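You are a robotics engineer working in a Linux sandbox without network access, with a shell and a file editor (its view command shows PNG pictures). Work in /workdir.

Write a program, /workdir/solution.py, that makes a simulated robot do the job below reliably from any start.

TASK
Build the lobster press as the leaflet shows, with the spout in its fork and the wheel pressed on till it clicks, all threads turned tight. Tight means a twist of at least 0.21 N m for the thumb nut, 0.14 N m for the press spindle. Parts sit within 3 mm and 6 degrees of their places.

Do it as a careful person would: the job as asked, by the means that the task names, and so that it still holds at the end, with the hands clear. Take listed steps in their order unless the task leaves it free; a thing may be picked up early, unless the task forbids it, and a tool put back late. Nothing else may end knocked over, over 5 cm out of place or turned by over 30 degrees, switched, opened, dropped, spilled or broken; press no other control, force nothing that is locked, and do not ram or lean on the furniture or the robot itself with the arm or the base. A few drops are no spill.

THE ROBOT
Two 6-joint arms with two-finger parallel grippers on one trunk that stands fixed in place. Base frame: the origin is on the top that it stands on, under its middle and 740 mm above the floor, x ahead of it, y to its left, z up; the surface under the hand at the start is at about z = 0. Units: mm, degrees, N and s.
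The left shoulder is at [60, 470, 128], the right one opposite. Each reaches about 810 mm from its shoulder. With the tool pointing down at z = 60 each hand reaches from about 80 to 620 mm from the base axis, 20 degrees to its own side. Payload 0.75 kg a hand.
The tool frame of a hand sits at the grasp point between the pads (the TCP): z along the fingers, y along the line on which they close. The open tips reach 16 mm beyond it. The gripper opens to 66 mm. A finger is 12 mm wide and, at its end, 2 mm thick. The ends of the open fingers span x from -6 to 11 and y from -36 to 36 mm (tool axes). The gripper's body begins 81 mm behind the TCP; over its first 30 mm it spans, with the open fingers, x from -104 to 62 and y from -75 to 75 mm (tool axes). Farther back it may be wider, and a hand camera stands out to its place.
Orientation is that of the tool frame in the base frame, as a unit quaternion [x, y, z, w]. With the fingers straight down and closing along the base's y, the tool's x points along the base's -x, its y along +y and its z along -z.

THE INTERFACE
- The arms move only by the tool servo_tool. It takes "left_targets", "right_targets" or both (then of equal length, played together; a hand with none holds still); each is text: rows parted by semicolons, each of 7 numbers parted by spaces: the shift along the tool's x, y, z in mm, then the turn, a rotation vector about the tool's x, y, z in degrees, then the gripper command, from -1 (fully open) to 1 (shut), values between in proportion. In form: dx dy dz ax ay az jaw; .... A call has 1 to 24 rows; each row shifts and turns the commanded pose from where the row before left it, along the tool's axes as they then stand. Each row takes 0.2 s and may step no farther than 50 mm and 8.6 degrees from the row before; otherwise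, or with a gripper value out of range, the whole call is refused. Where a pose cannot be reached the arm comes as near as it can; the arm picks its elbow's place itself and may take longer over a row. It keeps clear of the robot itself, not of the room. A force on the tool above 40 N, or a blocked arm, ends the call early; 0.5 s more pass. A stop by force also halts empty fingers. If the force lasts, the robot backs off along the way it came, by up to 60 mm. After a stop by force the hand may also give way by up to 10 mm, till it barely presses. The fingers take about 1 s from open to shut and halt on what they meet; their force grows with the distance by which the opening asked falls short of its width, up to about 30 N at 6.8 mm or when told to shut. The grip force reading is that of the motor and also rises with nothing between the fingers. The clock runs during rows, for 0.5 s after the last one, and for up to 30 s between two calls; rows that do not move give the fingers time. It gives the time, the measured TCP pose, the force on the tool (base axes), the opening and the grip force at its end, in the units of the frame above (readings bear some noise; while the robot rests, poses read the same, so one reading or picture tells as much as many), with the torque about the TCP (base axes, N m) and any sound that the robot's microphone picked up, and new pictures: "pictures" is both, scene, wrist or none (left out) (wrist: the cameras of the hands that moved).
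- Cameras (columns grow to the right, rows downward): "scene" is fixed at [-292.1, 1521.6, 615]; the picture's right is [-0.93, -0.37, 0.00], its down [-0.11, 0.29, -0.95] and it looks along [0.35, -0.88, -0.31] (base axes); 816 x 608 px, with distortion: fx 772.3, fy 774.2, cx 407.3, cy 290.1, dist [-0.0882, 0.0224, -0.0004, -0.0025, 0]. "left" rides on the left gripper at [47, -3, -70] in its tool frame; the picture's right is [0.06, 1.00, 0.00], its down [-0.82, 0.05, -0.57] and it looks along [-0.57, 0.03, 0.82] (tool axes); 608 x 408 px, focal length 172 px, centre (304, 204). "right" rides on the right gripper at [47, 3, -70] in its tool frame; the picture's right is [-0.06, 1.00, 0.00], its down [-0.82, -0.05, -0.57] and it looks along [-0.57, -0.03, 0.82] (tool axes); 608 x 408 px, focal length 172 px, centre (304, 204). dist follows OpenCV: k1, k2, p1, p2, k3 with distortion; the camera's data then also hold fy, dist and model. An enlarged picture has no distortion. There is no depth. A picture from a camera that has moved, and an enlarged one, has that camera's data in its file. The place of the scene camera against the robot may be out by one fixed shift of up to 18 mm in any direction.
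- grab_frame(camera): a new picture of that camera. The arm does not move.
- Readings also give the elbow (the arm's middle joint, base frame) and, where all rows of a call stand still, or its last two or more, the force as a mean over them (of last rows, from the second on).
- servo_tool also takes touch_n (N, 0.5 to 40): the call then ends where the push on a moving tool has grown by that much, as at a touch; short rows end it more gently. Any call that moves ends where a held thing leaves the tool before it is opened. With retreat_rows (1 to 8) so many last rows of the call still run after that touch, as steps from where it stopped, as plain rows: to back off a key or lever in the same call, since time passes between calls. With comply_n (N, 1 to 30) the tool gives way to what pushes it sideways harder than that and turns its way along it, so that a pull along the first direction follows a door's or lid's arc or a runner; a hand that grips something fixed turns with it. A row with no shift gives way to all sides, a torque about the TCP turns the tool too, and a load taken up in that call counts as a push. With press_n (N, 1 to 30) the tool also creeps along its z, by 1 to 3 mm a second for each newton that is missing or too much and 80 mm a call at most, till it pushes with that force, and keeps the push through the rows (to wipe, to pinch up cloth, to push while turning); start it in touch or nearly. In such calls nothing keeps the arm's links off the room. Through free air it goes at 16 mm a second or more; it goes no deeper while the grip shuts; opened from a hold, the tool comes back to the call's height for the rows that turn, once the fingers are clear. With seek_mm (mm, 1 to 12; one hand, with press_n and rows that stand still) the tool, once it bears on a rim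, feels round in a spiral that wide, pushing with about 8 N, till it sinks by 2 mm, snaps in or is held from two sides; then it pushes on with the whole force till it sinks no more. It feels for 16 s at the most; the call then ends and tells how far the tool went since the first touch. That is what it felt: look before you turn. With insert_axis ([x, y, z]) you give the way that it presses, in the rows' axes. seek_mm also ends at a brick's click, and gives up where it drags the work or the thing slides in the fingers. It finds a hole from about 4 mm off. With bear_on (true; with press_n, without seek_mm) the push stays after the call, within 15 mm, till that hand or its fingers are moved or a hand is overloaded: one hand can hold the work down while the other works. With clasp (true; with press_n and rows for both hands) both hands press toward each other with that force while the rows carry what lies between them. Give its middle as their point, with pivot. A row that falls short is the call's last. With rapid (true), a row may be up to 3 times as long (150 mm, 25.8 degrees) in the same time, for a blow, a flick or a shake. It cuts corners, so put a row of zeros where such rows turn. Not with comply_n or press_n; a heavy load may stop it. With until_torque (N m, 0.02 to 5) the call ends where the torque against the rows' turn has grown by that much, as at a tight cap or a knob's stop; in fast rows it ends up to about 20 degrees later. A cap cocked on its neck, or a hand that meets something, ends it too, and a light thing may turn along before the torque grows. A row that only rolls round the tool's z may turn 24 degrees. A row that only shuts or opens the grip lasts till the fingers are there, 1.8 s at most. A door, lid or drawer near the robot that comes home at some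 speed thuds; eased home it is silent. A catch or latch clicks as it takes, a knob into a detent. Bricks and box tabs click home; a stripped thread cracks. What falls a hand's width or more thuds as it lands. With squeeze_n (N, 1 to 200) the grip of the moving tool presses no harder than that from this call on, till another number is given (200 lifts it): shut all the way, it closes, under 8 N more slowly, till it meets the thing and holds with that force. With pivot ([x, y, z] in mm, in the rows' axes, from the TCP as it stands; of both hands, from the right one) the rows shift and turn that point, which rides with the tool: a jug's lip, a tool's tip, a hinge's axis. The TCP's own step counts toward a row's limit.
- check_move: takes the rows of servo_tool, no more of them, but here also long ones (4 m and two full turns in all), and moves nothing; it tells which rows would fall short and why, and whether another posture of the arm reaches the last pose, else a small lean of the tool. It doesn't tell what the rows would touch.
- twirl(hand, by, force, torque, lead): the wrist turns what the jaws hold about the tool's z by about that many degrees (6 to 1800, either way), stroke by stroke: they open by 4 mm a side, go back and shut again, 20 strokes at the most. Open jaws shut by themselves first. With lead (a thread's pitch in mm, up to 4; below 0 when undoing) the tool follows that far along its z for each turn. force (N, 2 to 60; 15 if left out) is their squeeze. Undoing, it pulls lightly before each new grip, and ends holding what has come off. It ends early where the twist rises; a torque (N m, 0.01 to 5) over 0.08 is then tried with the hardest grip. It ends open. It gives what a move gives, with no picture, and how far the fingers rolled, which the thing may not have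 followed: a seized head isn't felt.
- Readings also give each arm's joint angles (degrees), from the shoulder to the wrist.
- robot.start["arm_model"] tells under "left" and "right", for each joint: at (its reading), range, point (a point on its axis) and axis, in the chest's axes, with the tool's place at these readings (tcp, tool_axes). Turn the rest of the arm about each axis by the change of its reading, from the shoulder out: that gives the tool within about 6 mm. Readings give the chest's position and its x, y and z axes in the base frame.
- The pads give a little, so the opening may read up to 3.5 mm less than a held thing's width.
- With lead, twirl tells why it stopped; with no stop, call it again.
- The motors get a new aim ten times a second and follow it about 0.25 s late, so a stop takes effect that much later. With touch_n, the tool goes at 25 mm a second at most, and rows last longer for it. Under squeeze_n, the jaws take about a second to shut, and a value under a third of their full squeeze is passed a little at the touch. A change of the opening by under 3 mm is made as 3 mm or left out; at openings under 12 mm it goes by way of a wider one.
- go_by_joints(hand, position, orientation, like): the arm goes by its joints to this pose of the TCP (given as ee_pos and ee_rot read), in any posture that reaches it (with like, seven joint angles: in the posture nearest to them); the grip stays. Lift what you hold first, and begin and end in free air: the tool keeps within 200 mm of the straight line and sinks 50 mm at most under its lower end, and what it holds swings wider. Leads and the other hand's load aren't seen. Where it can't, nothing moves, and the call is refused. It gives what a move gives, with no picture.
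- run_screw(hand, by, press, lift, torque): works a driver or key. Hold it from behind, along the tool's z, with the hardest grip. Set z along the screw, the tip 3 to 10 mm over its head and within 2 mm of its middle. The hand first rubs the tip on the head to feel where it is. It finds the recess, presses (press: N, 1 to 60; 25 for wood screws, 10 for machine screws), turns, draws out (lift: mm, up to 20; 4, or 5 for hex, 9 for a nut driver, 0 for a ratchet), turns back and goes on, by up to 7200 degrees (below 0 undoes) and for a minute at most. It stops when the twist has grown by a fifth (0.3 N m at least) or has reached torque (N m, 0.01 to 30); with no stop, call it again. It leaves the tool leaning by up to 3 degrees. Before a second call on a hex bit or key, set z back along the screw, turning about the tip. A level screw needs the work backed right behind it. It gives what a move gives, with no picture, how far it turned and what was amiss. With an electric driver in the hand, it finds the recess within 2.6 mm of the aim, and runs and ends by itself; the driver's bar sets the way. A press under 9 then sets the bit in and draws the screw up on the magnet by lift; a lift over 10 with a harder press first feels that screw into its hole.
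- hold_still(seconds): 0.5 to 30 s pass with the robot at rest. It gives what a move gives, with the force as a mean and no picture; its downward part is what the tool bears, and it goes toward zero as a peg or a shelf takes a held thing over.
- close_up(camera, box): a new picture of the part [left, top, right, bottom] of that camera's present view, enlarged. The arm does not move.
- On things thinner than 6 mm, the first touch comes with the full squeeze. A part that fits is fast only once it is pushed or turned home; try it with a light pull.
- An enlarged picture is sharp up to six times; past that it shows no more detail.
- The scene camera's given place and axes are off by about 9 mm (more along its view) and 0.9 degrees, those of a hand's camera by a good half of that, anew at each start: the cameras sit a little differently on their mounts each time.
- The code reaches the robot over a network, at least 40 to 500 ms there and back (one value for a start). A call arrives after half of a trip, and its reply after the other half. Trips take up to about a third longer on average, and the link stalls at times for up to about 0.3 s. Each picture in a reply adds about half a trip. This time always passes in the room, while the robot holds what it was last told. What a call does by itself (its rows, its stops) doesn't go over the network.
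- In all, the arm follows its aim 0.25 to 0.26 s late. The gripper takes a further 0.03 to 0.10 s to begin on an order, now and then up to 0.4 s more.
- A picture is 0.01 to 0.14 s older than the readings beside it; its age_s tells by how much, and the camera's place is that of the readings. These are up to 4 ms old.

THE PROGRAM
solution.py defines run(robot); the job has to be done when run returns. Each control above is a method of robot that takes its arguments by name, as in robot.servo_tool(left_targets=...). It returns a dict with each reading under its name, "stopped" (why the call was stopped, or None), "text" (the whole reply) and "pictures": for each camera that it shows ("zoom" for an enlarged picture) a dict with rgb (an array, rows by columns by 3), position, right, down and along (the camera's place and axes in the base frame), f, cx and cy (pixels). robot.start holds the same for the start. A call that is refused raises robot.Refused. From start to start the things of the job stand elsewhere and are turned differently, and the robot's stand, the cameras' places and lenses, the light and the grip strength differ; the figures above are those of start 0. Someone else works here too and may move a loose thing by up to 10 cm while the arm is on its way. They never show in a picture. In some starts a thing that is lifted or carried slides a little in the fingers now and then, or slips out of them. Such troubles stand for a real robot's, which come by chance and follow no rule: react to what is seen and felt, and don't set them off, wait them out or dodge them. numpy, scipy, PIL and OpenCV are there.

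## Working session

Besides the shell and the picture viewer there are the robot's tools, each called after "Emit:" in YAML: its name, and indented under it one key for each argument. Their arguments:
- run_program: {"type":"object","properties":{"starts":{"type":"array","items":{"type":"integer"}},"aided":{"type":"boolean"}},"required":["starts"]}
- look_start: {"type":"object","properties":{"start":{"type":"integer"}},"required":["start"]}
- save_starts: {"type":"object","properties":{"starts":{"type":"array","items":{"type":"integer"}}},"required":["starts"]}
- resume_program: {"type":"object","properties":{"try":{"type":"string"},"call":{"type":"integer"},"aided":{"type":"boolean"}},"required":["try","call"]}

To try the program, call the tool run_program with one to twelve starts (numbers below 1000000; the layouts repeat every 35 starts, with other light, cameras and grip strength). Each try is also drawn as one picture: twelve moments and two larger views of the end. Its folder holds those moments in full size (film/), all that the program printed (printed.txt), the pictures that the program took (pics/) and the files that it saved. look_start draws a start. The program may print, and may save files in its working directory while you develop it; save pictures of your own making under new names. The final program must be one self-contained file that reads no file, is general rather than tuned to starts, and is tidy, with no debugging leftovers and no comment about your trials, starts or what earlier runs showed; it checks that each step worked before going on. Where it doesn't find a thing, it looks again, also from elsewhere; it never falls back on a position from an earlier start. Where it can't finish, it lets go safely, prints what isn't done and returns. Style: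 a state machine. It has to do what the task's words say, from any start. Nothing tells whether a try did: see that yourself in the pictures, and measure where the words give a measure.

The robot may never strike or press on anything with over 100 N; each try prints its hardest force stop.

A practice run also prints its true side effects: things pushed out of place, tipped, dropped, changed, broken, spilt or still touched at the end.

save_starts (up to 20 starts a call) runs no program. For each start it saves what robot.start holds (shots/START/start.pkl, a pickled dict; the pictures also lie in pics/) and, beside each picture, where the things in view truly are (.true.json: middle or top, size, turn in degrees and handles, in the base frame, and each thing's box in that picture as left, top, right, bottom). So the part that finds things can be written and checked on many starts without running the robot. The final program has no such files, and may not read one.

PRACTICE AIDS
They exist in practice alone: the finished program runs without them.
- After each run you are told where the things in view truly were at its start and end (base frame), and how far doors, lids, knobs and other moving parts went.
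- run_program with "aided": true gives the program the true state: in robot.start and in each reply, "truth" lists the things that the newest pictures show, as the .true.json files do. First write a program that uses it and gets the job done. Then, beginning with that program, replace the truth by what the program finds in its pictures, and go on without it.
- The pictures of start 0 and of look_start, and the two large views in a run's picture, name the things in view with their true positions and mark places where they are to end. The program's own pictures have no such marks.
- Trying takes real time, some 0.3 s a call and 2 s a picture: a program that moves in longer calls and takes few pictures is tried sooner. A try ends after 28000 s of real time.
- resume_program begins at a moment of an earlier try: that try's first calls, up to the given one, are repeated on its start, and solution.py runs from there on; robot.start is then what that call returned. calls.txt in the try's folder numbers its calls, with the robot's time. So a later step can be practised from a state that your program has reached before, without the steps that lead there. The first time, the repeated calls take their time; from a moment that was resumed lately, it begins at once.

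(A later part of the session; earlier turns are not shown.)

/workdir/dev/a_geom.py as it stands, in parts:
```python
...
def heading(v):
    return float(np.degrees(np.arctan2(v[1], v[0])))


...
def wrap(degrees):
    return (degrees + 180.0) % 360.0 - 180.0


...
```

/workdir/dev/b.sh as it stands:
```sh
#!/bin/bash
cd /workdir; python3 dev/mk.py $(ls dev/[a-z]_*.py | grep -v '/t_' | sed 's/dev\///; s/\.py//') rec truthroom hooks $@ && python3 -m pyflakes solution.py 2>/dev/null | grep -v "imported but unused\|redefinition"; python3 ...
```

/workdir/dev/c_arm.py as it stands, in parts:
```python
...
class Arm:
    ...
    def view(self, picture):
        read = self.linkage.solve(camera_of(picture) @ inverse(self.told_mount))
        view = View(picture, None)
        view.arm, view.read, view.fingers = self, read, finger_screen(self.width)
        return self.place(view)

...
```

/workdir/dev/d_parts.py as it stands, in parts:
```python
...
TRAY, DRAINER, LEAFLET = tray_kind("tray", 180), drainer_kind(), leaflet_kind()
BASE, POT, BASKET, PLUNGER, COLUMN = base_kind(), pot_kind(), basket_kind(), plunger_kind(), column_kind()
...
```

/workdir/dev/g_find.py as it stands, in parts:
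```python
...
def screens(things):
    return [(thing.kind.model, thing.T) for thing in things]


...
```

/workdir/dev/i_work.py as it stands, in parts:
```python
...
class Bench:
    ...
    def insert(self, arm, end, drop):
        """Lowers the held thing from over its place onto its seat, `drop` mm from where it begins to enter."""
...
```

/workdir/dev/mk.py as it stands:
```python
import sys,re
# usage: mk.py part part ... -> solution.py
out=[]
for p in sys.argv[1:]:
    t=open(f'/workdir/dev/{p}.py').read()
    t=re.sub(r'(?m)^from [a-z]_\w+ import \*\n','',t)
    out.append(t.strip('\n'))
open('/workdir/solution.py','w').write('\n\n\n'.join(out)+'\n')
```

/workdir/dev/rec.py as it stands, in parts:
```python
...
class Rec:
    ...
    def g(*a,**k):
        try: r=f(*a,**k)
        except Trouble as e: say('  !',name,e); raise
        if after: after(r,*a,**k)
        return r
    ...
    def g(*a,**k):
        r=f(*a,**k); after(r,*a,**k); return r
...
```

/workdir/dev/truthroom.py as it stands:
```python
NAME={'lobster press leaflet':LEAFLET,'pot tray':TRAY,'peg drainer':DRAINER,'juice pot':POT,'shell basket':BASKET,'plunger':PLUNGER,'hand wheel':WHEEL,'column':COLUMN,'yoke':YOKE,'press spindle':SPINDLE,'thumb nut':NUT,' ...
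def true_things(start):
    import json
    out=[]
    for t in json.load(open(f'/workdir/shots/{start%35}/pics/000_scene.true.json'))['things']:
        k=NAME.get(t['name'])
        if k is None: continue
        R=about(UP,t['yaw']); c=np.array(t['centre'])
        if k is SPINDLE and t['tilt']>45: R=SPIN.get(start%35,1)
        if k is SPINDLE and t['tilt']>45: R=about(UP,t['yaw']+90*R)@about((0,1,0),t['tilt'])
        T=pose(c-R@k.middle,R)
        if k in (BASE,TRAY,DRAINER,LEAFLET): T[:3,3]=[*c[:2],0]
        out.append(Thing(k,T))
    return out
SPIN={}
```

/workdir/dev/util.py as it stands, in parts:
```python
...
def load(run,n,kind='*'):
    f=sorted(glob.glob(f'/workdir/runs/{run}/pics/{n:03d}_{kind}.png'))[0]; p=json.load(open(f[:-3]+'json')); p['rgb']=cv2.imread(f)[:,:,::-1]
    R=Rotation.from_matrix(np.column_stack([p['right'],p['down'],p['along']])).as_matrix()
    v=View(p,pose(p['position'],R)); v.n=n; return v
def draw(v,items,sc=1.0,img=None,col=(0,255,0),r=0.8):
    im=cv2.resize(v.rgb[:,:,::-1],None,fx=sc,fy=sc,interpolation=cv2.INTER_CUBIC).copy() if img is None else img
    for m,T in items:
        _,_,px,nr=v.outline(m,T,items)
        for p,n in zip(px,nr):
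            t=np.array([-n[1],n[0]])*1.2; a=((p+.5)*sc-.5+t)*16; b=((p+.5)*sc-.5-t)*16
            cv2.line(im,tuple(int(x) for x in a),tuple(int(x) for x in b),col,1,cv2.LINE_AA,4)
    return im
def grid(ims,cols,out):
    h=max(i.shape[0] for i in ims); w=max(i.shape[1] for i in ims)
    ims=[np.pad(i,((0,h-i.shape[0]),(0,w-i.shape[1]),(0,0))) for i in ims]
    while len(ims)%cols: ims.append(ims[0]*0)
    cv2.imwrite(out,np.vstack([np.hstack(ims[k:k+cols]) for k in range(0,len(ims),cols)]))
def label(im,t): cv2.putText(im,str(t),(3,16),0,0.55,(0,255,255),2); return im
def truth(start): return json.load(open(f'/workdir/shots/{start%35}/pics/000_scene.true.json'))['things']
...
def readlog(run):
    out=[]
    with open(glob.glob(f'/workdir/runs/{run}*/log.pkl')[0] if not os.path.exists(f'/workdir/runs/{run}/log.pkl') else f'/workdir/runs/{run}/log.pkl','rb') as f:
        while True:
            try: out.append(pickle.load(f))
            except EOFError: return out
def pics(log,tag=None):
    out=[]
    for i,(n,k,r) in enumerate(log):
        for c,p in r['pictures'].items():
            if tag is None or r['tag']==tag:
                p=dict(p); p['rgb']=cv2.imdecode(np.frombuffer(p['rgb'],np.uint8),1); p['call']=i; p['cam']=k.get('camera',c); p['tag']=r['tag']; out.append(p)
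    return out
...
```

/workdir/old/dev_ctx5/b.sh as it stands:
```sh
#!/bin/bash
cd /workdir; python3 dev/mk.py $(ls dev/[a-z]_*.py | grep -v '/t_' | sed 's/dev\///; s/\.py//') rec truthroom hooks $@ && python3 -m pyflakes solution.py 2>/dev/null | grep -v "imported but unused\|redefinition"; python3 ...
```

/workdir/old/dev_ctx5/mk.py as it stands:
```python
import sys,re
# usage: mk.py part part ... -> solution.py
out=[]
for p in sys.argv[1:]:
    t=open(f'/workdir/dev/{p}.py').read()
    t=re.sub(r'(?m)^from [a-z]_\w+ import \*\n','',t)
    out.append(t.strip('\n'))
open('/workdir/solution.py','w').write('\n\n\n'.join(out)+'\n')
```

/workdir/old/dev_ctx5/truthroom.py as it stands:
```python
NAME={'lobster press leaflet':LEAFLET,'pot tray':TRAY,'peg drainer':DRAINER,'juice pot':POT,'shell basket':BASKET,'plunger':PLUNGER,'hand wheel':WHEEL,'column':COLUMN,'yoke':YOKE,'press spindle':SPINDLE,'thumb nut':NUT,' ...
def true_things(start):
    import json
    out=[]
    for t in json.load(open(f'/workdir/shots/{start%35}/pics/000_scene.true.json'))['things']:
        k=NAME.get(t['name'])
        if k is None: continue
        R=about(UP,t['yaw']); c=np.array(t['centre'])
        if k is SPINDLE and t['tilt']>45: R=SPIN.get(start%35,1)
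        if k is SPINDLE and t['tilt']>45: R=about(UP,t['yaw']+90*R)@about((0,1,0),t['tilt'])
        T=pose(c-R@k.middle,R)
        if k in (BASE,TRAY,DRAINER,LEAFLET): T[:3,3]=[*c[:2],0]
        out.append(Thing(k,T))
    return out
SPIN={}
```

View /workdir/v/a.png

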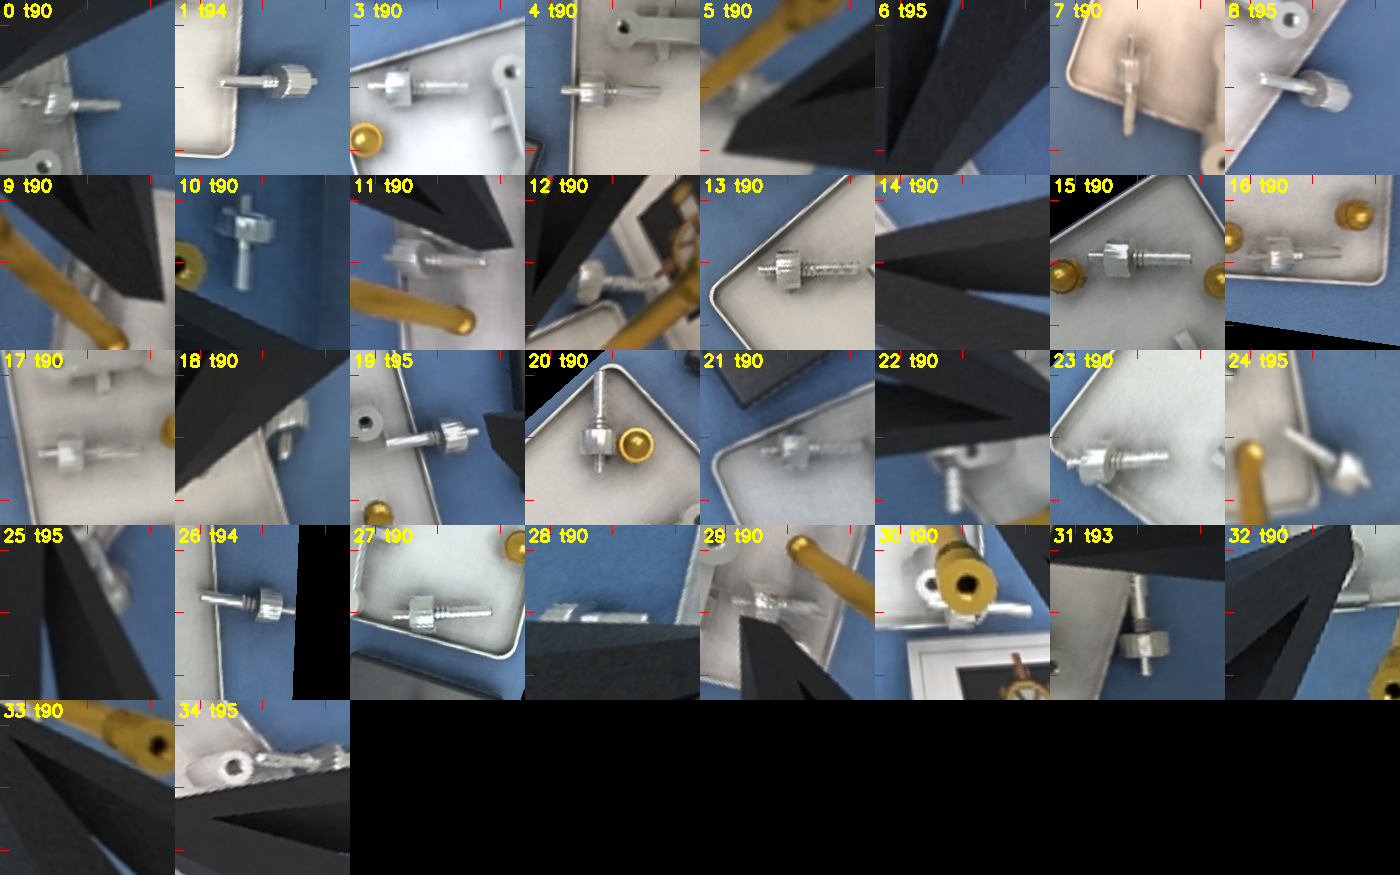

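```bash
cd /workdir; echo "STOP=lambda job,name:name=='choose'" > dev/x1.py; dev/b.sh x1
```

```text
(no output)
```

Emit:
run_program:
  starts: [0,1,2,3,4,5,6,7,8,9,10,11]
  aided: true

```text
start 0: the program ran to its end; ended at 99 s after 50 calls; force stops 0; side effects: none; picture: runs/035_start0/film.png
truly, at the start (base frame, mm): press base middle [272.0, 55.0, 92.0], turned 161.0 degrees; juice pot middle [267.0, 390.0, 36.0], turned -80.0 degrees; shell basket middle [279.0, 267.0, 46.0], turned -91.0 degrees; plunger middle [440.0, 385.0, 25.0], turned -91.0 degrees; column middle [453.0, -125.0, 72.0], turned -90.0 degrees; column middle [453.0, -200.0, 72.0], turned -90.0 degrees; yoke middle [368.0, -200.0, 25.0], turned -90.0 degrees; thumb nut middle [293.0, -305.0, 18.0], turned -49.0 degrees; thumb nut middle [277.0, -197.0, 18.0], turned 88.0 degrees; press spindle middle [418.0, -318.0, 19.0], turned -100.0 degrees; hand wheel middle [402.0, 261.0, 19.0], turned -174.0 degrees; peg drainer middle [363.0, -200.0, 17.0], turned -90.0 degrees; pot tray middle [351.0, 327.0, 8.0], turned -91.0 degrees; lobster press leaflet middle [615.0, -12.0, 133.0], turned -89.0 degrees
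truly, at the end (base frame, mm): press base middle [272.0, 55.0, 92.0], turned 161.0 degrees; juice pot middle [267.0, 390.0, 36.0], turned -80.0 degrees; shell basket middle [279.0, 267.0, 46.0], turned -91.0 degrees; plunger middle [440.0, 385.0, 25.0], turned -91.0 degrees; column middle [453.0, -125.0, 72.0], turned -90.0 degrees; column middle [453.0, -200.0, 72.0], turned -90.0 degrees; yoke middle [368.0, -200.0, 25.0], turned -90.0 degrees; thumb nut middle [293.0, -305.0, 18.0], turned -49.0 degrees; thumb nut middle [277.0, -197.0, 18.0], turned 88.0 degrees; press spindle middle [418.0, -318.0, 19.0], turned -100.0 degrees; hand wheel middle [402.0, 261.0, 19.0], turned -174.0 degrees; peg drainer middle [363.0, -200.0, 17.0], turned -90.0 degrees; lobster press leaflet middle [615.0, -12.0, 133.0], turned -89.0 degrees; pot tray middle [351.0, 327.0, 8.0], turned -91.0 degrees

start 1: the program ran to its end; ended at 100 s after 50 calls; force stops 0; side effects: none; picture: runs/035_start1/film.png
truly, at the start (base frame, mm): press base middle [254.0, 79.0, 92.0], turned -26.0 degrees; juice pot middle [325.0, 395.0, 35.0], turned -90.0 degrees; shell basket middle [283.0, 276.0, 46.0], turned -18.0 degrees; plunger middle [451.0, 400.0, 25.0], turned -90.0 degrees; column middle [452.0, -110.0, 72.0], turned -93.0 degrees; column middle [448.0, -184.0, 72.0], turned -93.0 degrees; yoke middle [363.0, -181.0, 25.0], turned -93.0 degrees; thumb nut middle [299.0, -169.0, 18.0], turned -168.0 degrees; thumb nut middle [312.0, -87.0, 18.0], turned 153.0 degrees; press spindle middle [282.0, -322.0, 17.0], turned -90.0 degrees; hand wheel middle [437.0, 257.0, 19.0], turned 14.0 degrees; peg drainer middle [358.0, -180.0, 17.0], turned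 -93.0 degrees; pot tray middle [363.0, 340.0, 8.0], turned -90.0 degrees; lobster press leaflet middle [619.0, 37.0, 133.0], turned -91.0 degrees
truly, at the end (base frame, mm): press base middle [254.0, 79.0, 92.0], turned -26.0 degrees; juice pot middle [325.0, 395.0, 35.0], turned -90.0 degrees; shell basket middle [283.0, 276.0, 46.0], turned -18.0 degrees; plunger middle [451.0, 400.0, 25.0], turned -90.0 degrees; column middle [452.0, -110.0, 72.0], turned -93.0 degrees; column middle [448.0, -184.0, 72.0], turned -93.0 degrees; yoke middle [363.0, -181.0, 25.0], turned -93.0 degrees; thumb nut middle [299.0, -169.0, 18.0], turned -168.0 degrees; thumb nut middle [312.0, -87.0, 18.0], turned 153.0 degrees; press spindle middle [282.0, -322.0, 17.0], turned -90.0 degrees; hand wheel middle [437.0, 257.0, 19.0], turned 14.0 degrees; lobster press leaflet middle [619.0, 37.0, 133.0], turned -91.0 degrees; peg drainer middle [358.0, -180.0, 17.0], turned -93.0 degrees; pot tray middle [363.0, 340.0, 8.0], turned -90.0 degrees

start 2: the program ran to its end; ended at 147 s after 64 calls; force stops 0; side effects: none; picture: runs/035_start2/film.png
truly, at the start (base frame, mm): press base middle [355.0, 94.0, 92.0], turned -166.0 degrees; juice pot middle [322.0, 388.0, 35.0], turned -89.0 degrees; shell basket middle [282.0, 260.0, 46.0], turned 124.0 degrees; plunger middle [447.0, 396.0, 25.0], turned -89.0 degrees; column middle [453.0, -125.0, 72.0], turned -90.0 degrees; column middle [453.0, -200.0, 72.0], turned -90.0 degrees; yoke middle [371.0, -263.0, 25.0], turned 112.0 degrees; thumb nut middle [337.0, -128.0, 18.0], turned -5.0 degrees; thumb nut middle [246.0, -305.0, 18.0], turned 93.0 degrees; press spindle middle [453.0, -275.0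, 44.0], turned -90.0 degrees; hand wheel middle [460.0, 260.0, 20.0], turned -89.0 degrees; peg drainer middle [363.0, -200.0, 17.0], turned -90.0 degrees; pot tray middle [361.0, 334.0, 8.0], turned -89.0 degrees; lobster press leaflet middle [613.0, -17.0, 133.0], turned -90.0 degrees
truly, at the end (base frame, mm): press base middle [355.0, 94.0, 92.0], turned -166.0 degrees; juice pot middle [322.0, 388.0, 35.0], turned -89.0 degrees; shell basket middle [282.0, 260.0, 46.0], turned 124.0 degrees; plunger middle [447.0, 396.0, 25.0], turned -89.0 degrees; column middle [453.0, -125.0, 72.0], turned -90.0 degrees; column middle [453.0, -200.0, 72.0], turned -90.0 degrees; yoke middle [371.0, -263.0, 25.0], turned 112.0 degrees; thumb nut middle [337.0, -128.0, 18.0], turned -5.0 degrees; thumb nut middle [246.0, -305.0, 18.0], turned 93.0 degrees; press spindle middle [453.0, -275.0, 44.0], turned -90.0 degrees; hand wheel middle [460.0, 260.0, 20.0], turned -89.0 degrees; pot tray middle [361.0, 334.0, 8.0], turned -89.0 degrees; peg drainer middle [363.0, -200.0, 17.0], turned -90.0 degrees; napkin middle [310.0, 641.0, 16.0], its own corners [[349.0, 653.0, 1.0], [399.0, 598.0, 15.0], [298.0, 469.0, 1.0], [214.0, 746.0, 1.0]], 37% lying open

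start 3: the program ran to its end; ended at 91 s after 50 calls; force stops 0; side effects: none; picture: runs/035_start3/film.png
truly, at the start (base frame, mm): press base middle [346.0, 79.0, 92.0], turned -99.0 degrees; juice pot middle [325.0, 395.0, 35.0], turned -90.0 degrees; shell basket middle [309.0, 277.0, 46.0], turned 36.0 degrees; plunger middle [451.0, 400.0, 25.0], turned -90.0 degrees; column middle [448.0, -135.0, 72.0], turned -92.0 degrees; column middle [446.0, -210.0, 72.0], turned -92.0 degrees; yoke middle [361.0, -208.0, 25.0], turned -92.0 degrees; thumb nut middle [239.0, -138.0, 18.0], turned -148.0 degrees; thumb nut middle [302.0, -295.0, 18.0], turned 144.0 degrees; press spindle middle [292.0, -111.0, 19.0], turned -18.0 degrees; hand wheel middle [431.0, 282.0, 19.0], turned -90.0 degrees; peg drainer middle [356.0, -208.0, 17.0], turned -92.0 degrees; pot tray middle [363.0, 340.0, 8.0], turned -90.0 degrees; lobster press leaflet middle [631.0, 101.0, 133.0], turned -90.0 degrees
truly, at the end (base frame, mm): press base middle [346.0, 79.0, 92.0], turned -99.0 degrees; juice pot middle [325.0, 395.0, 35.0], turned -90.0 degrees; shell basket middle [309.0, 277.0, 46.0], turned 36.0 degrees; plunger middle [451.0, 400.0, 25.0], turned -90.0 degrees; column middle [448.0, -135.0, 72.0], turned -92.0 degrees; column middle [446.0, -210.0, 72.0], turned -92.0 degrees; yoke middle [361.0, -208.0, 25.0], turned -92.0 degrees; thumb nut middle [239.0, -138.0, 18.0], turned -148.0 degrees; thumb nut middle [302.0, -295.0, 18.0], turned 144.0 degrees; press spindle middle [292.0, -111.0, 19.0], turned -18.0 degrees; hand wheel middle [431.0, 282.0, 19.0], turned -90.0 degrees; lobster press leaflet middle [631.0, 101.0, 133.0],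 turned -90.0 degrees; peg drainer middle [356.0, -208.0, 17.0], turned -92.0 degrees; pot tray middle [363.0, 340.0, 8.0], turned -90.0 degrees

start 4: the program ran to its end; ended at 155 s after 59 calls; force stops 0; side effects: none; picture: runs/035_start4/film.png
truly, at the start (base frame, mm): press base middle [249.0, 70.0, 92.0], turned -110.0 degrees; juice pot middle [325.0, 395.0, 35.0], turned -90.0 degrees; shell basket middle [293.0, 278.0, 46.0], turned -90.0 degrees; plunger middle [451.0, 400.0, 25.0], turned -90.0 degrees; column middle [448.0, -132.0, 72.0], turned -92.0 degrees; column middle [446.0, -207.0, 72.0], turned -92.0 degrees; yoke middle [361.0, -204.0, 25.0], turned -92.0 degrees; thumb nut middle [543.0, -179.0, 14.0], turned 68.0 degrees; thumb nut middle [239.0, -231.0, 18.0], turned -71.0 degrees; press spindle middle [314.0, -108.0, 19.0], turned -90.0 degrees; hand wheel middle [431.0, 282.0, 19.0], turned -90.0 degrees; peg drainer middle [356.0, -204.0, 17.0], turned -92.0 degrees; pot tray middle [363.0, 340.0, 8.0], turned -90.0 degrees; lobster press leaflet middle [627.0, 91.0, 133.0], turned -90.0 degrees
truly, at the end (base frame, mm): press base middle [249.0, 70.0, 92.0], turned -110.0 degrees; juice pot middle [325.0, 395.0, 35.0], turned -90.0 degrees; shell basket middle [293.0, 278.0, 46.0], turned -90.0 degrees; plunger middle [451.0, 400.0, 25.0], turned -90.0 degrees; column middle [448.0, -132.0, 72.0], turned -92.0 degrees; column middle [446.0, -207.0, 72.0], turned -92.0 degrees; yoke middle [361.0, -204.0, 25.0], turned -92.0 degrees; thumb nut middle [543.0, -179.0, 14.0], turned 68.0 degrees; thumb nut middle [239.0, -231.0, 18.0], turned -71.0 degrees; press spindle middle [314.0, -108.0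, 19.0], turned -90.0 degrees; hand wheel middle [431.0, 282.0, 19.0], turned -90.0 degrees; peg drainer middle [356.0, -204.0, 17.0], turned -92.0 degrees; pot tray middle [363.0, 340.0, 8.0], turned -90.0 degrees; napkin middle [310.0, 641.0, 16.0], its own corners [[349.0, 653.0, 1.0], [399.0, 598.0, 15.0], [298.0, 469.0, 1.0], [213.0, 746.0, 1.0]], 37% lying open; lobster press leaflet middle [627.0, 91.0, 133.0], turned -90.0 degrees

start 5: the program ran to its end; ended at 90 s after 51 calls; force stops 0; side effects: none; picture: runs/035_start5/film.png
truly, at the start (base frame, mm): press base middle [308.0, 120.0, 92.0], turned -1.0 degrees; juice pot middle [325.0, 395.0, 35.0], turned -90.0 degrees; shell basket middle [293.0, 278.0, 46.0], turned -90.0 degrees; plunger middle [451.0, 400.0, 25.0], turned -90.0 degrees; column middle [456.0, -117.0, 72.0], turned -89.0 degrees; column middle [457.0, -192.0, 72.0], turned -89.0 degrees; yoke middle [354.0, -78.0, 24.0], turned 68.0 degrees; thumb nut middle [214.0, -188.0, 14.0], turned 51.0 degrees; thumb nut middle [293.0, -277.0, 18.0], turned 171.0 degrees; press spindle middle [491.0, -242.0, 19.0], turned -63.0 degrees; hand wheel middle [431.0, 282.0, 19.0], turned -90.0 degrees; peg drainer middle [368.0, -194.0, 17.0], turned -89.0 degrees; pot tray middle [363.0, 340.0, 8.0], turned -90.0 degrees; lobster press leaflet middle [623.0, 130.0, 133.0], turned -91.0 degrees
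truly, at the end (base frame, mm): press base middle [308.0, 120.0, 92.0], turned -1.0 degrees; juice pot middle [325.0, 395.0, 35.0], turned -90.0 degrees; shell basket middle [293.0, 278.0, 46.0], turned -90.0 degrees; plunger middle [451.0, 400.0, 25.0], turned -90.0 degrees; column middle [456.0, -117.0, 72.0], turned -89.0 degrees; column middle [457.0, -192.0, 72.0], turned -89.0 degrees; yoke middle [354.0, -78.0, 24.0], turned 68.0 degrees; thumb nut middle [214.0, -188.0, 14.0], turned 51.0 degrees; thumb nut middle [293.0, -277.0, 18.0], turned 171.0 degrees; press spindle middle [491.0, -242.0, 19.0], turned -63.0 degrees; hand wheel middle [431.0, 282.0, 19.0], turned -90.0 degrees; lobster press leaflet middle [623.0, 130.0, 133.0], turned -91.0 degrees; peg drainer middle [368.0, -194.0, 17.0], turned -89.0 degrees; pot tray middle [363.0, 340.0, 8.0], turned -90.0 degrees

start 6: the program ran to its end; ended at 123 s after 54 calls; force stops 0; side effects: none; picture: runs/035_start6/film.png
truly, at the start (base frame, mm): press base middle [285.0, 77.0, 92.0], turned -93.0 degrees; juice pot middle [325.0, 395.0, 35.0], turned -90.0 degrees; shell basket middle [293.0, 278.0, 46.0], turned -90.0 degrees; plunger middle [451.0, 400.0, 25.0], turned -90.0 degrees; column middle [453.0, -125.0, 72.0], turned -90.0 degrees; column middle [453.0, -200.0, 72.0], turned -90.0 degrees; yoke middle [279.0, -90.0, 24.0], turned 11.0 degrees; thumb nut middle [286.0, -188.0, 18.0], turned -13.0 degrees; thumb nut middle [331.0, -284.0, 18.0], turned -72.0 degrees; press spindle middle [479.0, -332.0, 17.0], turned -118.0 degrees; hand wheel middle [431.0, 282.0, 19.0], turned -90.0 degrees; peg drainer middle [363.0, -200.0, 17.0], turned -90.0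 degrees; pot tray middle [363.0, 340.0, 8.0], turned -90.0 degrees; lobster press leaflet middle [620.0, 0.0, 133.0], turned -92.0 degrees
truly, at the end (base frame, mm): press base middle [285.0, 77.0, 92.0], turned -93.0 degrees; juice pot middle [325.0, 395.0, 35.0], turned -90.0 degrees; shell basket middle [293.0, 278.0, 46.0], turned -90.0 degrees; plunger middle [451.0, 400.0, 25.0], turned -90.0 degrees; column middle [453.0, -125.0, 72.0], turned -90.0 degrees; column middle [453.0, -200.0, 72.0], turned -90.0 degrees; yoke middle [279.0, -90.0, 24.0], turned 11.0 degrees; thumb nut middle [286.0, -188.0, 18.0], turned -13.0 degrees; thumb nut middle [331.0, -284.0, 18.0], turned -72.0 degrees; press spindle middle [479.0, -332.0, 17.0], turned -118.0 degrees; hand wheel middle [431.0, 282.0, 19.0], turned -90.0 degrees; pot tray middle [363.0, 340.0, 8.0], turned -90.0 degrees; peg drainer middle [363.0, -200.0, 17.0], turned -90.0 degrees; napkin middle [310.0, 641.0, 16.0], its own corners [[349.0, 653.0, 1.0], [399.0, 598.0, 15.0], [298.0, 469.0, 1.0], [214.0, 746.0, 1.0]], 37% lying open; lobster press leaflet middle [620.0, 0.0, 133.0], turned -92.0 degrees

start 7: the program ran to its end; ended at 121 s after 55 calls; force stops 0; side effects: none; picture: runs/035_start7/film.png
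truly, at the start (base frame, mm): press base middle [273.0, 43.0, 92.0], turned -179.0 degrees; juice pot middle [294.0, 329.0, 35.0], turned -80.0 degrees; shell basket middle [283.0, 208.0, 46.0], turned -80.0 degrees; plunger middle [417.0, 356.0, 25.0], turned -80.0 degrees; column middle [453.0, -125.0, 72.0], turned -90.0 degrees; column middle [453.0, -200.0, 72.0], turned -90.0 degrees; yoke middle [373.0, -328.0, 24.0], turned 108.0 degrees; thumb nut middle [308.0, -158.0, 18.0], turned -171.0 degrees; thumb nut middle [246.0, -167.0, 18.0], turned -167.0 degrees; press spindle middle [281.0, -302.0, 19.0], turned 17.0 degrees; hand wheel middle [418.0, 236.0, 19.0], turned -80.0 degrees; peg drainer middle [363.0, -200.0, 17.0], turned -90.0 degrees; pot tray middle [341.0, 282.0, 8.0], turned -80.0 degrees; lobster press leaflet middle [631.0, 12.0, 133.0], turned -91.0 degrees
truly, at the end (base frame, mm): press base middle [273.0, 43.0, 92.0], turned -179.0 degrees; juice pot middle [294.0, 329.0, 35.0], turned -80.0 degrees; shell basket middle [283.0, 208.0, 46.0], turned -80.0 degrees; plunger middle [417.0, 356.0, 25.0], turned -80.0 degrees; column middle [453.0, -125.0, 72.0], turned -90.0 degrees; column middle [453.0, -200.0, 72.0], turned -90.0 degrees; yoke middle [373.0, -328.0, 24.0], turned 108.0 degrees; thumb nut middle [308.0, -158.0, 18.0], turned -171.0 degrees; thumb nut middle [246.0, -167.0, 18.0], turned -167.0 degrees; press spindle middle [281.0, -302.0, 19.0], turned 17.0 degrees; hand wheel middle [418.0, 236.0, 19.0], turned -80.0 degrees; lobster press leaflet middle [631.0, 12.0, 133.0], turned -91.0 degrees; peg drainer middle [363.0, -200.0, 17.0], turned -90.0 degrees; pot tray middle [341.0, 282.0, 8.0], turned -80.0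 degrees; napkin middle [310.0, 641.0, 16.0], its own corners [[349.0, 653.0, 1.0], [399.0, 598.0, 15.0], [298.0, 469.0, 1.0], [214.0, 746.0, 1.0]], 37% lying open

start 8: the program ran to its end; ended at 126 s after 54 calls; force stops 0; side effects: none; picture: runs/035_start8/film.png
truly, at the start (base frame, mm): press base middle [248.0, 65.0, 92.0], turned -96.0 degrees; juice pot middle [303.0, 381.0, 35.0], turned -89.0 degrees; shell basket middle [272.0, 264.0, 46.0], turned -89.0 degrees; plunger middle [428.0, 387.0, 25.0], turned -89.0 degrees; column middle [453.0, -132.0, 72.0], turned -90.0 degrees; column middle [453.0, -207.0, 72.0], turned -90.0 degrees; yoke middle [368.0, -206.0, 25.0], turned -90.0 degrees; thumb nut middle [404.0, -62.0, 14.0], turned 73.0 degrees; thumb nut middle [271.0, -158.0, 18.0], turned 72.0 degrees; press spindle middle [332.0, -339.0, 17.0], turned -58.0 degrees; hand wheel middle [395.0, 260.0, 19.0], turned 115.0 degrees; peg drainer middle [363.0, -207.0, 17.0], turned -90.0 degrees; pot tray middle [341.0, 327.0, 8.0], turned -89.0 degrees; lobster press leaflet middle [614.0, 69.0, 133.0], turned -90.0 degrees
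truly, at the end (base frame, mm): press base middle [248.0, 65.0, 92.0], turned -96.0 degrees; juice pot middle [303.0, 381.0, 35.0], turned -89.0 degrees; shell basket middle [272.0, 264.0, 46.0], turned -89.0 degrees; plunger middle [428.0, 387.0, 25.0], turned -89.0 degrees; column middle [453.0, -132.0, 72.0], turned -90.0 degrees; column middle [453.0, -207.0, 72.0], turned -90.0 degrees; yoke middle [368.0, -206.0, 25.0], turned -90.0 degrees; thumb nut middle [404.0, -62.0, 14.0], turned 73.0 degrees; thumb nut middle [271.0, -158.0, 18.0], turned 72.0 degrees; press spindle middle [332.0, -339.0, 17.0], turned -58.0 degrees; hand wheel middle [395.0, 260.0, 19.0], turned 115.0 degrees; pot tray middle [341.0, 327.0, 8.0], turned -89.0 degrees; peg drainer middle [363.0, -207.0, 17.0], turned -90.0 degrees; lobster press leaflet middle [614.0, 69.0, 133.0], turned -90.0 degrees; napkin middle [310.0, 641.0, 16.0], its own corners [[349.0, 653.0, 1.0], [399.0, 598.0, 15.0], [298.0, 469.0, 1.0], [214.0, 746.0, 1.0]], 37% lying open

start 9: the program ran to its end; ended at 147 s after 55 calls; force stops 0; side effects: none; picture: runs/035_start9/film.png
truly, at the start (base frame, mm): press base middle [356.0, 52.0, 92.0], turned 171.0 degrees; juice pot middle [302.0, 369.0, 35.0], turned -90.0 degrees; shell basket middle [271.0, 252.0, 46.0], turned -90.0 degrees; plunger middle [433.0, 398.0, 25.0], turned 94.0 degrees; column middle [454.0, -116.0, 72.0], turned -87.0 degrees; column middle [457.0, -191.0, 72.0], turned -87.0 degrees; yoke middle [373.0, -196.0, 25.0], turned -87.0 degrees; thumb nut middle [253.0, -182.0, 18.0], turned 60.0 degrees; thumb nut middle [305.0, -198.0, 18.0], turned 96.0 degrees; press spindle middle [477.0,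 -255.0, 19.0], turned -172.0 degrees; hand wheel middle [427.0, 235.0, 19.0], turned 148.0 degrees; peg drainer middle [368.0, -196.0, 17.0], turned -87.0 degrees; pot tray middle [341.0, 315.0, 8.0], turned -90.0 degrees; lobster press leaflet middle [627.0, 72.0, 133.0], turned -89.0 degrees
truly, at the end (base frame, mm): press base middle [356.0, 52.0, 92.0], turned 171.0 degrees; juice pot middle [302.0, 369.0, 35.0], turned -90.0 degrees; shell basket middle [271.0, 252.0, 46.0], turned -90.0 degrees; plunger middle [433.0, 398.0, 25.0], turned 94.0 degrees; column middle [454.0, -116.0, 72.0], turned -87.0 degrees; column middle [457.0, -191.0, 72.0], turned -87.0 degrees; yoke middle [373.0, -196.0, 25.0], turned -87.0 degrees; thumb nut middle [253.0, -182.0, 18.0], turned 60.0 degrees; thumb nut middle [305.0, -198.0, 18.0], turned 96.0 degrees; press spindle middle [477.0, -255.0, 19.0], turned -172.0 degrees; hand wheel middle [427.0, 235.0, 19.0], turned 148.0 degrees; peg drainer middle [368.0, -196.0, 17.0], turned -87.0 degrees; pot tray middle [341.0, 315.0, 8.0], turned -90.0 degrees; napkin middle [310.0, 641.0, 16.0], its own corners [[349.0, 653.0, 1.0], [399.0, 598.0, 15.0], [298.0, 469.0, 1.0], [214.0, 746.0, 1.0]], 37% lying open; lobster press leaflet middle [627.0, 72.0, 133.0], turned -89.0 degrees

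start 10: the program ran to its end; ended at 126 s after 55 calls; force stops 0; side effects: none; picture: runs/035_start10/film.png
truly, at the start (base frame, mm): press base middle [266.0, 97.0, 92.0], turned -12.0 degrees; juice pot middle [316.0, 392.0, 35.0], turned -86.0 degrees; shell basket middle [291.0, 273.0, 46.0], turned -86.0 degrees; plunger middle [441.0, 404.0, 25.0], turned -86.0 degrees; column middle [453.0, -125.0, 72.0], turned -90.0 degrees; column middle [453.0, -200.0, 72.0], turned -90.0 degrees; yoke middle [321.0, -194.0, 20.0], turned 3.0 degrees; thumb nut middle [318.0, -101.0, 18.0], turned -104.0 degrees; thumb nut middle [311.0, -284.0, 18.0], turned -59.0 degrees; press spindle middle [645.0, -249.0, 15.0], turned 0.0 degrees; hand wheel middle [460.0, 203.0, 16.0], turned 7.0 degrees; peg drainer middle [363.0, -200.0, 17.0], turned -90.0 degrees; pot tray middle [357.0, 339.0, 8.0], turned -86.0 degrees; lobster press leaflet middle [632.0, 105.0, 133.0], turned -89.0 degrees
truly, at the end (base frame, mm): press base middle [266.0, 97.0, 92.0], turned -12.0 degrees; juice pot middle [316.0, 392.0, 35.0], turned -86.0 degrees; shell basket middle [291.0, 273.0, 46.0], turned -86.0 degrees; plunger middle [441.0, 404.0, 25.0], turned -86.0 degrees; column middle [453.0, -125.0, 72.0], turned -90.0 degrees; column middle [453.0, -200.0, 72.0], turned -90.0 degrees; yoke middle [321.0, -194.0, 20.0], turned 3.0 degrees; thumb nut middle [318.0, -101.0, 18.0], turned -104.0 degrees; thumb nut middle [311.0, -284.0, 18.0], turned -59.0 degrees; press spindle middle [645.0, -249.0, 15.0], turned 0.0 degrees; hand wheel middle [460.0, 203.0, 16.0], turned 7.0 degrees; lobster press leaflet middle [632.0, 105.0, 133.0], turned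 -89.0 degrees; peg drainer middle [363.0, -200.0, 17.0], turned -90.0 degrees; pot tray middle [357.0, 339.0, 8.0], turned -86.0 degrees; napkin middle [310.0, 641.0, 16.0], its own corners [[349.0, 653.0, 1.0], [399.0, 598.0, 15.0], [298.0, 469.0, 1.0], [214.0, 746.0, 1.0]], 37% lying open

start 11: the program ran to its end; ended at 100 s after 50 calls; force stops 0; side effects: none; picture: runs/035_start11/film.png
truly, at the start (base frame, mm): press base middle [333.0, 65.0, 92.0], turned -137.0 degrees; juice pot middle [325.0, 395.0, 35.0], turned -90.0 degrees; shell basket middle [281.0, 263.0, 46.0], turned -37.0 degrees; plunger middle [451.0, 400.0, 25.0], turned -90.0 degrees; column middle [450.0, -125.0, 72.0], turned -89.0 degrees; column middle [452.0, -200.0, 72.0], turned -89.0 degrees; yoke middle [367.0, -202.0, 25.0], turned -89.0 degrees; thumb nut middle [313.0, -131.0, 18.0], turned -61.0 degrees; thumb nut middle [301.0, -284.0, 18.0], turned -135.0 degrees; press spindle middle [461.0, -248.0, 19.0], turned 174.0 degrees; hand wheel middle [451.0, 281.0, 19.0], turned -172.0 degrees; peg drainer middle [362.0, -202.0, 17.0], turned -89.0 degrees; pot tray middle [363.0, 340.0, 8.0], turned -90.0 degrees; lobster press leaflet middle [622.0, 65.0, 133.0], turned -89.0 degrees
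truly, at the end (base frame, mm): press base middle [333.0, 65.0, 92.0], turned -137.0 degrees; juice pot middle [325.0, 395.0, 35.0], turned -90.0 degrees; shell basket middle [281.0, 263.0, 46.0], turned -37.0 degrees; plunger middle [451.0, 400.0, 25.0], turned -90.0 degrees; column middle [450.0, -125.0, 72.0], turned -89.0 degrees; column middle [452.0, -200.0, 72.0], turned -89.0 degrees; yoke middle [367.0, -202.0, 25.0], turned -89.0 degrees; thumb nut middle [313.0, -131.0, 18.0], turned -61.0 degrees; thumb nut middle [301.0, -284.0, 18.0], turned -135.0 degrees; press spindle middle [461.0, -248.0, 19.0], turned 174.0 degrees; hand wheel middle [451.0, 281.0, 19.0], turned -172.0 degrees; lobster press leaflet middle [622.0, 65.0, 133.0], turned -89.0 degrees; peg drainer middle [362.0, -202.0, 17.0], turned -89.0 degrees; pot tray middle [363.0, 340.0, 8.0], turned -90.0 degrees
```

```bash
cd /workdir; cat runs/035_start0/dev.txt; grep -h "cal views\|!!\|^CHOOSE" runs/035_*/dev.txt
```

```text
CALIBRATE pot #0 t 0 cpu 0
  #32 cal views 12 shares 0.84 resid 0.6 TRUE-est [-1.5  1.5  0. ] tilt 0/0 yaw 160.2
SURVEY pot #32 t 73 cpu 8
  #50 hunt leaflet 0.70 [617. -18. 124.] t0 | 0.70 [617. -18. 124.] t0 TRUE-est [-2.1  5.5  9.2] tilt 0/0
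  #50 hunt drainer 0.61 [ 362. -203.   16.] t0 | 0.44 [ 362. -203.   16.] t0 TRUE-est [1.3 3.1 1. ] tilt 0/0
  #50 hunt tray 0.77 [356. 325.   7.] t0 | 0.77 [356. 325.   7.] t0 TRUE-est [-4.8  1.6  1.4] tilt 0/0
PICK_OUT pot #50 t 99 cpu 14
  #50 hunt column 0.76 [ 452. -129.   71.] t0 | 0.72 [ 452. -204.   70.] t0 TRUE-est [0.5 4.1 0.9] tilt 0/0
  #50 hunt column 0.72 [ 452. -204.   70.] t0 | 0.19 [ 274. -199.   71.] t1 TRUE-est [1.  4.1 2.2] tilt 0/0
  #50 hunt yoke 0.68 [ 367. -203.   24.] t1 | 0.42 [ 367. -203.   23.] t2 TRUE-est [1.4 3.2 1.1] tilt 0/1
  #50 hunt nut 0.56 [ 291. -310.   17.] t0 | 0.55 [ 276. -200.   17.] t0 TRUE-est [1.9 4.9 0.6] tilt 0/0
  #50 hunt nut 0.55 [ 276. -200.   17.] t0 | 0.00 [344. -40.  18.] t0 TRUE-est [1.1 2.8 1. ] tilt 0/0 (old)
  #50 hunt spindle 0.46 [ 416. -322.   19.] t91 | 0.31 [ 502. -129.   14.] t95 TRUE-est [ 2.3  3.7 -0.5] tilt 90/91
  #50 hunt pot 0.45 [270. 395.  30.] t5 | 0.12 [412. 250.  34.] t2 TRUE-est [-3.5 -5.2  5.9] tilt 1/5
  #50 hunt basket 0.45 [283. 266.  43.] t0 | 0.44 [277. 385.  44.] t1 TRUE-est [-4.3  1.   2.7] tilt 0/0
  #50 hunt wheel 0.60 [407. 258.  17.] t1 | 0.60 [407. 258.  17.] t1 TRUE-est [-4.6  2.9  2.3] tilt 0/1
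  #50 hunt plunger 0.61 [446. 382.  26.] t1 | 0.18 [457. 358.  25.] t0 TRUE-est [-6.   2.9 -0.9] tilt 0/1
CHOOSE pot #50 t 99 cpu 37
dev stop
  #32 cal views 12 shares 0.84 resid 0.6 TRUE-est [-1.5  1.5  0. ] tilt 0/0 yaw 160.2
CHOOSE pot #50 t 99 cpu 37
  #32 cal views 12 shares 0.83 resid 1.3 TRUE-est [-5.4  1.5  0. ] tilt 0/0 yaw -25.8
CHOOSE pot #50 t 99 cpu 38
  #32 cal views 12 shares 0.76 resid 2.6 TRUE-est [-0.4  2.5  0. ] tilt 0/0 yaw -11.4
CHOOSE pot #55 t 126 cpu 38
  #33 cal views 12 shares 0.83 resid 1.1 TRUE-est [0.6 3.  0. ] tilt 0/0 yaw -137.7
CHOOSE pot #50 t 100 cpu 38
  #33 cal views 12 shares 0.77 resid 1.2 TRUE-est [ 0.3 -0.6  0. ] tilt 0/0 yaw -165.9
CHOOSE pot #64 t 146 cpu 39
  #33 cal views 12 shares 0.78 resid 1.3 TRUE-est [-0.3  1.9  0. ] tilt 0/0 yaw -98.8
CHOOSE pot #50 t 90 cpu 38
  #32 cal views 12 shares 0.89 resid 1.0 TRUE-est [-0.1  2.2  0. ] tilt 0/0 yaw -110.3
CHOOSE pot #59 t 154 cpu 39
  #33 cal views 12 shares 0.77 resid 0.9 TRUE-est [ 3.7 -0.5  0. ] tilt 0/0 yaw -1.4
CHOOSE pot #51 t 90 cpu 37
  #32 cal views 12 shares 0.83 resid 0.7 TRUE-est [-5.2  2.6  0. ] tilt 0/0 yaw -92.8
CHOOSE pot #54 t 123 cpu 38
  #32 cal views 12 shares 0.80 resid 1.3 TRUE-est [-1.2  0.3  0. ] tilt 0/0 yaw -180.0
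CHOOSE pot #55 t 120 cpu 39
  #32 cal views 12 shares 0.75 resid 1.4 TRUE-est [6.6 2.1 0. ] tilt 0/0 yaw -96.6
CHOOSE pot #54 t 125 cpu 38
  #33 cal views 12 shares 0.73 resid 2.0 TRUE-est [-3.5  1.6  0. ] tilt 0/0 yaw 170.4
CHOOSE pot #55 t 146 cpu 37
```

```bash
cd /workdir; cat > dev/state.py <<'P'
import sys,glob,os; sys.path.insert(0,'/workdir/dev')
from util import *
from k_job import *
exec(open('/workdir/dev/truthroom.py').read())
class Rb: pass
def load_state(run,t=None):
    fs=sorted(glob.glob(f'/workdir/runs/{run}/state_*.pkl'),key=lambda f:float(f.split('_')[-1][:-4])); g=globals()
    f=fs[-1] if t is None else min(fs,key=lambda f:abs(float(f.split('_')[-1][:-4])-t))
    class U(pickle.Unpickler):
        def persistent_load(s,p): return Rb() if p=='robot' else g[p.split(':')[-1]]
    return U(open(f,'rb')).load()
def runs(n): return sorted((os.path.basename(d) for d in glob.glob(f'/workdir/runs/{n}_start*')),key=lambda r:int(r.split('start')[1]))
if __name__=='__main__':
  for r in runs(sys.argv[1]):
    s=int(r.split('start')[1]); j=load_state(r); out=[]; worst=0
    for th in j.room.things[1:]:
        t=min((t for t in truth(s) if NAME.get(t['name']) is th.kind),key=lambda t:np.linalg.norm(th.middle-t['centre']),default=None)
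        if t is None: out.append('no truth for '+th.kind.name); continue
        e=t['centre']-th.middle; y=wrap((heading(th.T[:3,0])-t['yaw'])*360/th.kind.period)*th.kind.period/360 if th.kind.period>60 else wrap(heading(th.T[:3,0])-t['yaw']) if th.kind is POT else 0
        if np.linalg.norm(e[:2])>11 or abs(e[2])>4.5 and th.kind is not LEAFLET or abs(th.tilt-t['tilt'])>4 or abs(y)>4: out.append(f"{th.kind.name} {e.round()} tilt {t['tilt']}/{th.tilt:.0f} yaw {y:.0f}")
    print(s,len(j.room.things),'MISSING '+str([t.kind.name for t in j.room.missing]) if j.room.missing else '',' | '.join(out))
P
python3 dev/state.py 035; grep "hunt" runs/035_start{2,4,6,7,8,9,10}/dev.txt | awk '$2!="#50" && $2!="#51"' | cut -c10-170
```

```text
0 15  pot [-3. -5.  6.] tilt 1/5 yaw -4
1 15  
2 15  nut [ 2. -1. -0.] tilt 0/11 yaw 0 | spindle [ -67. -175.   34.] tilt 0/92 yaw 0
3 15  
4 15  nut [2. 1. 5.] tilt 0/14 yaw 0
5 15  spindle [-0.  1.  5.] tilt 90/93 yaw 0
6 15  
7 14 MISSING ['spindle'] 
8 15  
9 15  pot [-5. -2. -1.] tilt 0/5 yaw -1
10 15  column [1. 1. 5.] tilt 0/2 yaw 0 | spindle [  93. -221.   -3.] tilt 90/92 yaw 0
11 15  
start2/dev.txt:  #55 hunt nut 0.54 [ 244. -304.   18.] t11 | 0.32 [ 240. -309.   15.] t94 TRUE-est [ 1.6 -1.4 -0.1] tilt 0/11
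start2/dev.txt:  #55 hunt spindle 0.36 [ 491. -100.   18.] t94 | 0.34 [ 502. -104.   18.] t95 TRUE-est [ -37.6 -175.3   26. ] tilt 0/94 (old)
start2/dev.txt:  #59 hunt spindle 0.37 [ 520. -100.   10.] t92 | 0.23 [513. -85.  16.] t93 TRUE-est [ -67.  -174.5   33.9] tilt 0/92 (old)
start2/dev.txt:  #59 hunt pot 0.55 [319. 389.  32.] t1 | 0.12 [323. 365.  35.] t0 TRUE-est [ 3.5 -1.5  3.2] tilt 0/1
start2/dev.txt:  #59 hunt basket 0.41 [282. 260.  44.] t0 | 0.33 [456. 263.  45.] t1 TRUE-est [ 0.1 -0.2  2.4] tilt 0/0
start2/dev.txt:  #64 hunt basket 0.58 [282. 260.  43.] t0 | 0.23 [268. 247.  40.] t2 TRUE-est [-0.1 -0.5  2.9] tilt 0/0
start2/dev.txt:  #64 hunt wheel 0.61 [460. 260.  18.] t2 | 0.61 [460. 260.  18.] t1 TRUE-est [ 0.3 -0.5  1.7] tilt 2/2
start2/dev.txt:  #64 hunt plunger 0.58 [447. 397.  26.] t1 | 0.18 [304. 494.  25.] t0 TRUE-est [ 0.1 -1.2 -0.6] tilt 0/1
start4/dev.txt:  #55 hunt nut 0.48 [ 237. -232.   13.] t14 | 0.34 [ 238. -232.   15.] t88 TRUE-est [1.6 0.7 5. ] tilt 0/14
start4/dev.txt:  #55 hunt spindle 0.39 [ 309. -112.   21.] t90 | 0.32 [295. -86.  16.] t97 TRUE-est [ 4.7  4.3 -1.9] tilt 90/90
start4/dev.txt:  #59 hunt spindle 0.45 [ 314. -112.   18.] t91 | 0.28 [304. -89.  22.] t90 TRUE-est [-0.1  3.6  1.2] tilt 90/91
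start4/dev.txt:  #59 hunt pot 0.59 [324. 393.  32.] t1 | 0.14 [440. 274.  36.] t2 TRUE-est [1.3 1.8 3.2] tilt 0/1
start4/dev.txt:  #59 hunt basket 0.57 [293. 276.  43.] t0 | 0.29 [429. 281.  49.] t0 TRUE-est [-0.2  2.5  2.6] tilt 0/0
start4/dev.txt:  #59 hunt wheel 0.62 [432. 280.  18.] t2 | 0.62 [432. 280.  18.] t2 TRUE-est [-0.7  2.5  1.3] tilt 0/2
start4/dev.txt:  #59 hunt plunger 0.64 [452. 398.  26.] t1 | 0.28 [536. 288.  25.] t0 TRUE-est [-0.9  2.3 -0.7] tilt 0/1
start6/dev.txt:  #54 hunt basket 0.58 [299. 276.  43.] t1 | 0.26 [294. 260.  41.] t4 TRUE-est [-6.4  2.2  2.6] tilt 0/1
start6/dev.txt:  #54 hunt wheel 0.61 [439. 279.  18.] t2 | 0.61 [439. 279.  18.] t2 TRUE-est [-7.6  2.6  0.6] tilt 0/2
start6/dev.txt:  #54 hunt plunger 0.60 [459. 398.  26.] t1 | 0.28 [283. 502.  24.] t0 TRUE-est [-7.5  2.2 -0.7] tilt 0/1
start7/dev.txt:  #55 hunt spindle 0.31 [543. -88.  18.] t93 | 0.29 [ 537. -102.   26.] t90 TRUE-est [-262.3 -213.6    0.7] tilt 90/93
start7/dev.txt:  #55 hunt pot 0.63 [296. 329.  32.] t0 | 0.17 [280. 184.  33.] t1 TRUE-est [-2.1 -0.1  2.5] tilt 0/0
start7/dev.txt:  #55 hunt basket 0.56 [285. 209.  44.] t0 | 0.33 [283. 187.  47.] t0 TRUE-est [-2.2 -1.1  2. ] tilt 0/0
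start7/dev.txt:  #55 hunt wheel 0.65 [421. 234.  17.] t1 | 0.65 [421. 234.  17.] t1 TRUE-est [-3.2  1.6  2.4] tilt 0/1
start7/dev.txt:  #55 hunt plunger 0.63 [422. 354.  25.] t0 | 0.20 [430. 383.  26.] t0 TRUE-est [-5.4  1.8  0.4] tilt 0/0
start8/dev.txt:  #54 hunt basket 0.54 [266. 261.  44.] t0 | 0.27 [259. 244.  38.] t3 TRUE-est [6.  3.  2.3] tilt 0/0
start8/dev.txt:  #54 hunt wheel 0.60 [390. 256.  18.] t0 | 0.60 [390. 256.  18.] t0 TRUE-est [4.8 4.  0.7] tilt 0/0
start8/dev.txt:  #54 hunt plunger 0.64 [424. 384.  27.] t1 | 0.21 [280. 515.  25.] t0 TRUE-est [ 4.2  3.2 -2.1] tilt 0/1
start9/dev.txt:  #55 hunt spindle 0.55 [ 478. -258.   17.] t88 | 0.45 [ 478. -259.   16.] t88 TRUE-est [-1.3  3.3  2.3] tilt 90/88
start9/dev.txt:  #55 hunt pot 0.51 [307. 371.  36.] t5 | 0.09 [430. 232.  33.] t1 TRUE-est [-5.  -2.5 -0.7] tilt 0/5
start9/dev.txt:  #55 hunt basket 0.50 [276. 250.  42.] t2 | 0.31 [430. 237.  44.] t1 TRUE-est [-5.4  1.9  4.4] tilt 0/2
start9/dev.txt:  #55 hunt wheel 0.59 [432. 234.  18.] t0 | 0.48 [432. 234.  17.] t1 TRUE-est [-5.1  1.2  1.4] tilt 0/0
start9/dev.txt:  #55 hunt plunger 0.68 [439. 396.  27.] t1 | 0.22 [418. 403.  26.] t0 TRUE-est [-5.9  2.2 -1.8] tilt 0/1
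start10/dev.txt:  #55 hunt spindle 0.47 [552. -28.  18.] t92 | 0.38 [543. -68.  18.] t85 TRUE-est [  93.  -221.2   -3.1] tilt 90/92
start10/dev.txt:  #55 hunt pot 0.54 [311. 390.  32.] t1 | 0.09 [286. 243.  35.] t0 TRUE-est [4.9 2.4 2.9] tilt 0/1
start10/dev.txt:  #55 hunt basket 0.52 [290. 269.  43.] t1 | 0.26 [463. 201.  46.] t1 TRUE-est [0.8 3.6 2.8] tilt 0/1
start10/dev.txt:  #55 hunt wheel 0.64 [462. 201.  15.] t5 | 0.64 [462. 201.  15.] t5 TRUE-est [-2.1  1.8  0.5] tilt 7/5
start10/dev.txt:  #55 hunt plunger 0.59 [439. 404.  27.] t1 | 0.24 [533. 303.  25.] t0 TRUE-est [ 1.9  0.3 -1.9] tilt 0/1
```

```bash
cd /workdir; cat > dev/t_find.py <<'P'
import sys,time; sys.path.insert(0,'/workdir/dev')
from state import *
def survey_of(run):
    j=load_state(run); log=readlog(run); arms={a.name:a for a in j.room.arms}
    V=[]
    for p in pics(log):
        if p['tag'] in ('survey','pick_out') and p['cam'] in arms:
            v=arms[p['cam']].view(p); v.tag=p['tag']; v.call=p['call']; V.append(v)
    return j,V
if __name__=='__main__':
    ims=[]
    for r in sys.argv[2:]:
        j,V=survey_of(r)
        for v in [v for v in V if v.tag=='survey' and v.arm.name==sys.argv[1]][:3]: ims.append(label(draw(v,screens(j.room.things[1:]),0.85),f'{r} {v.call}'))
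    grid(ims,3,'/workdir/v/a.png')
P
python3 dev/t_find.py right 035_start2 035_start7 035_start10
```

```text
(no output)
```

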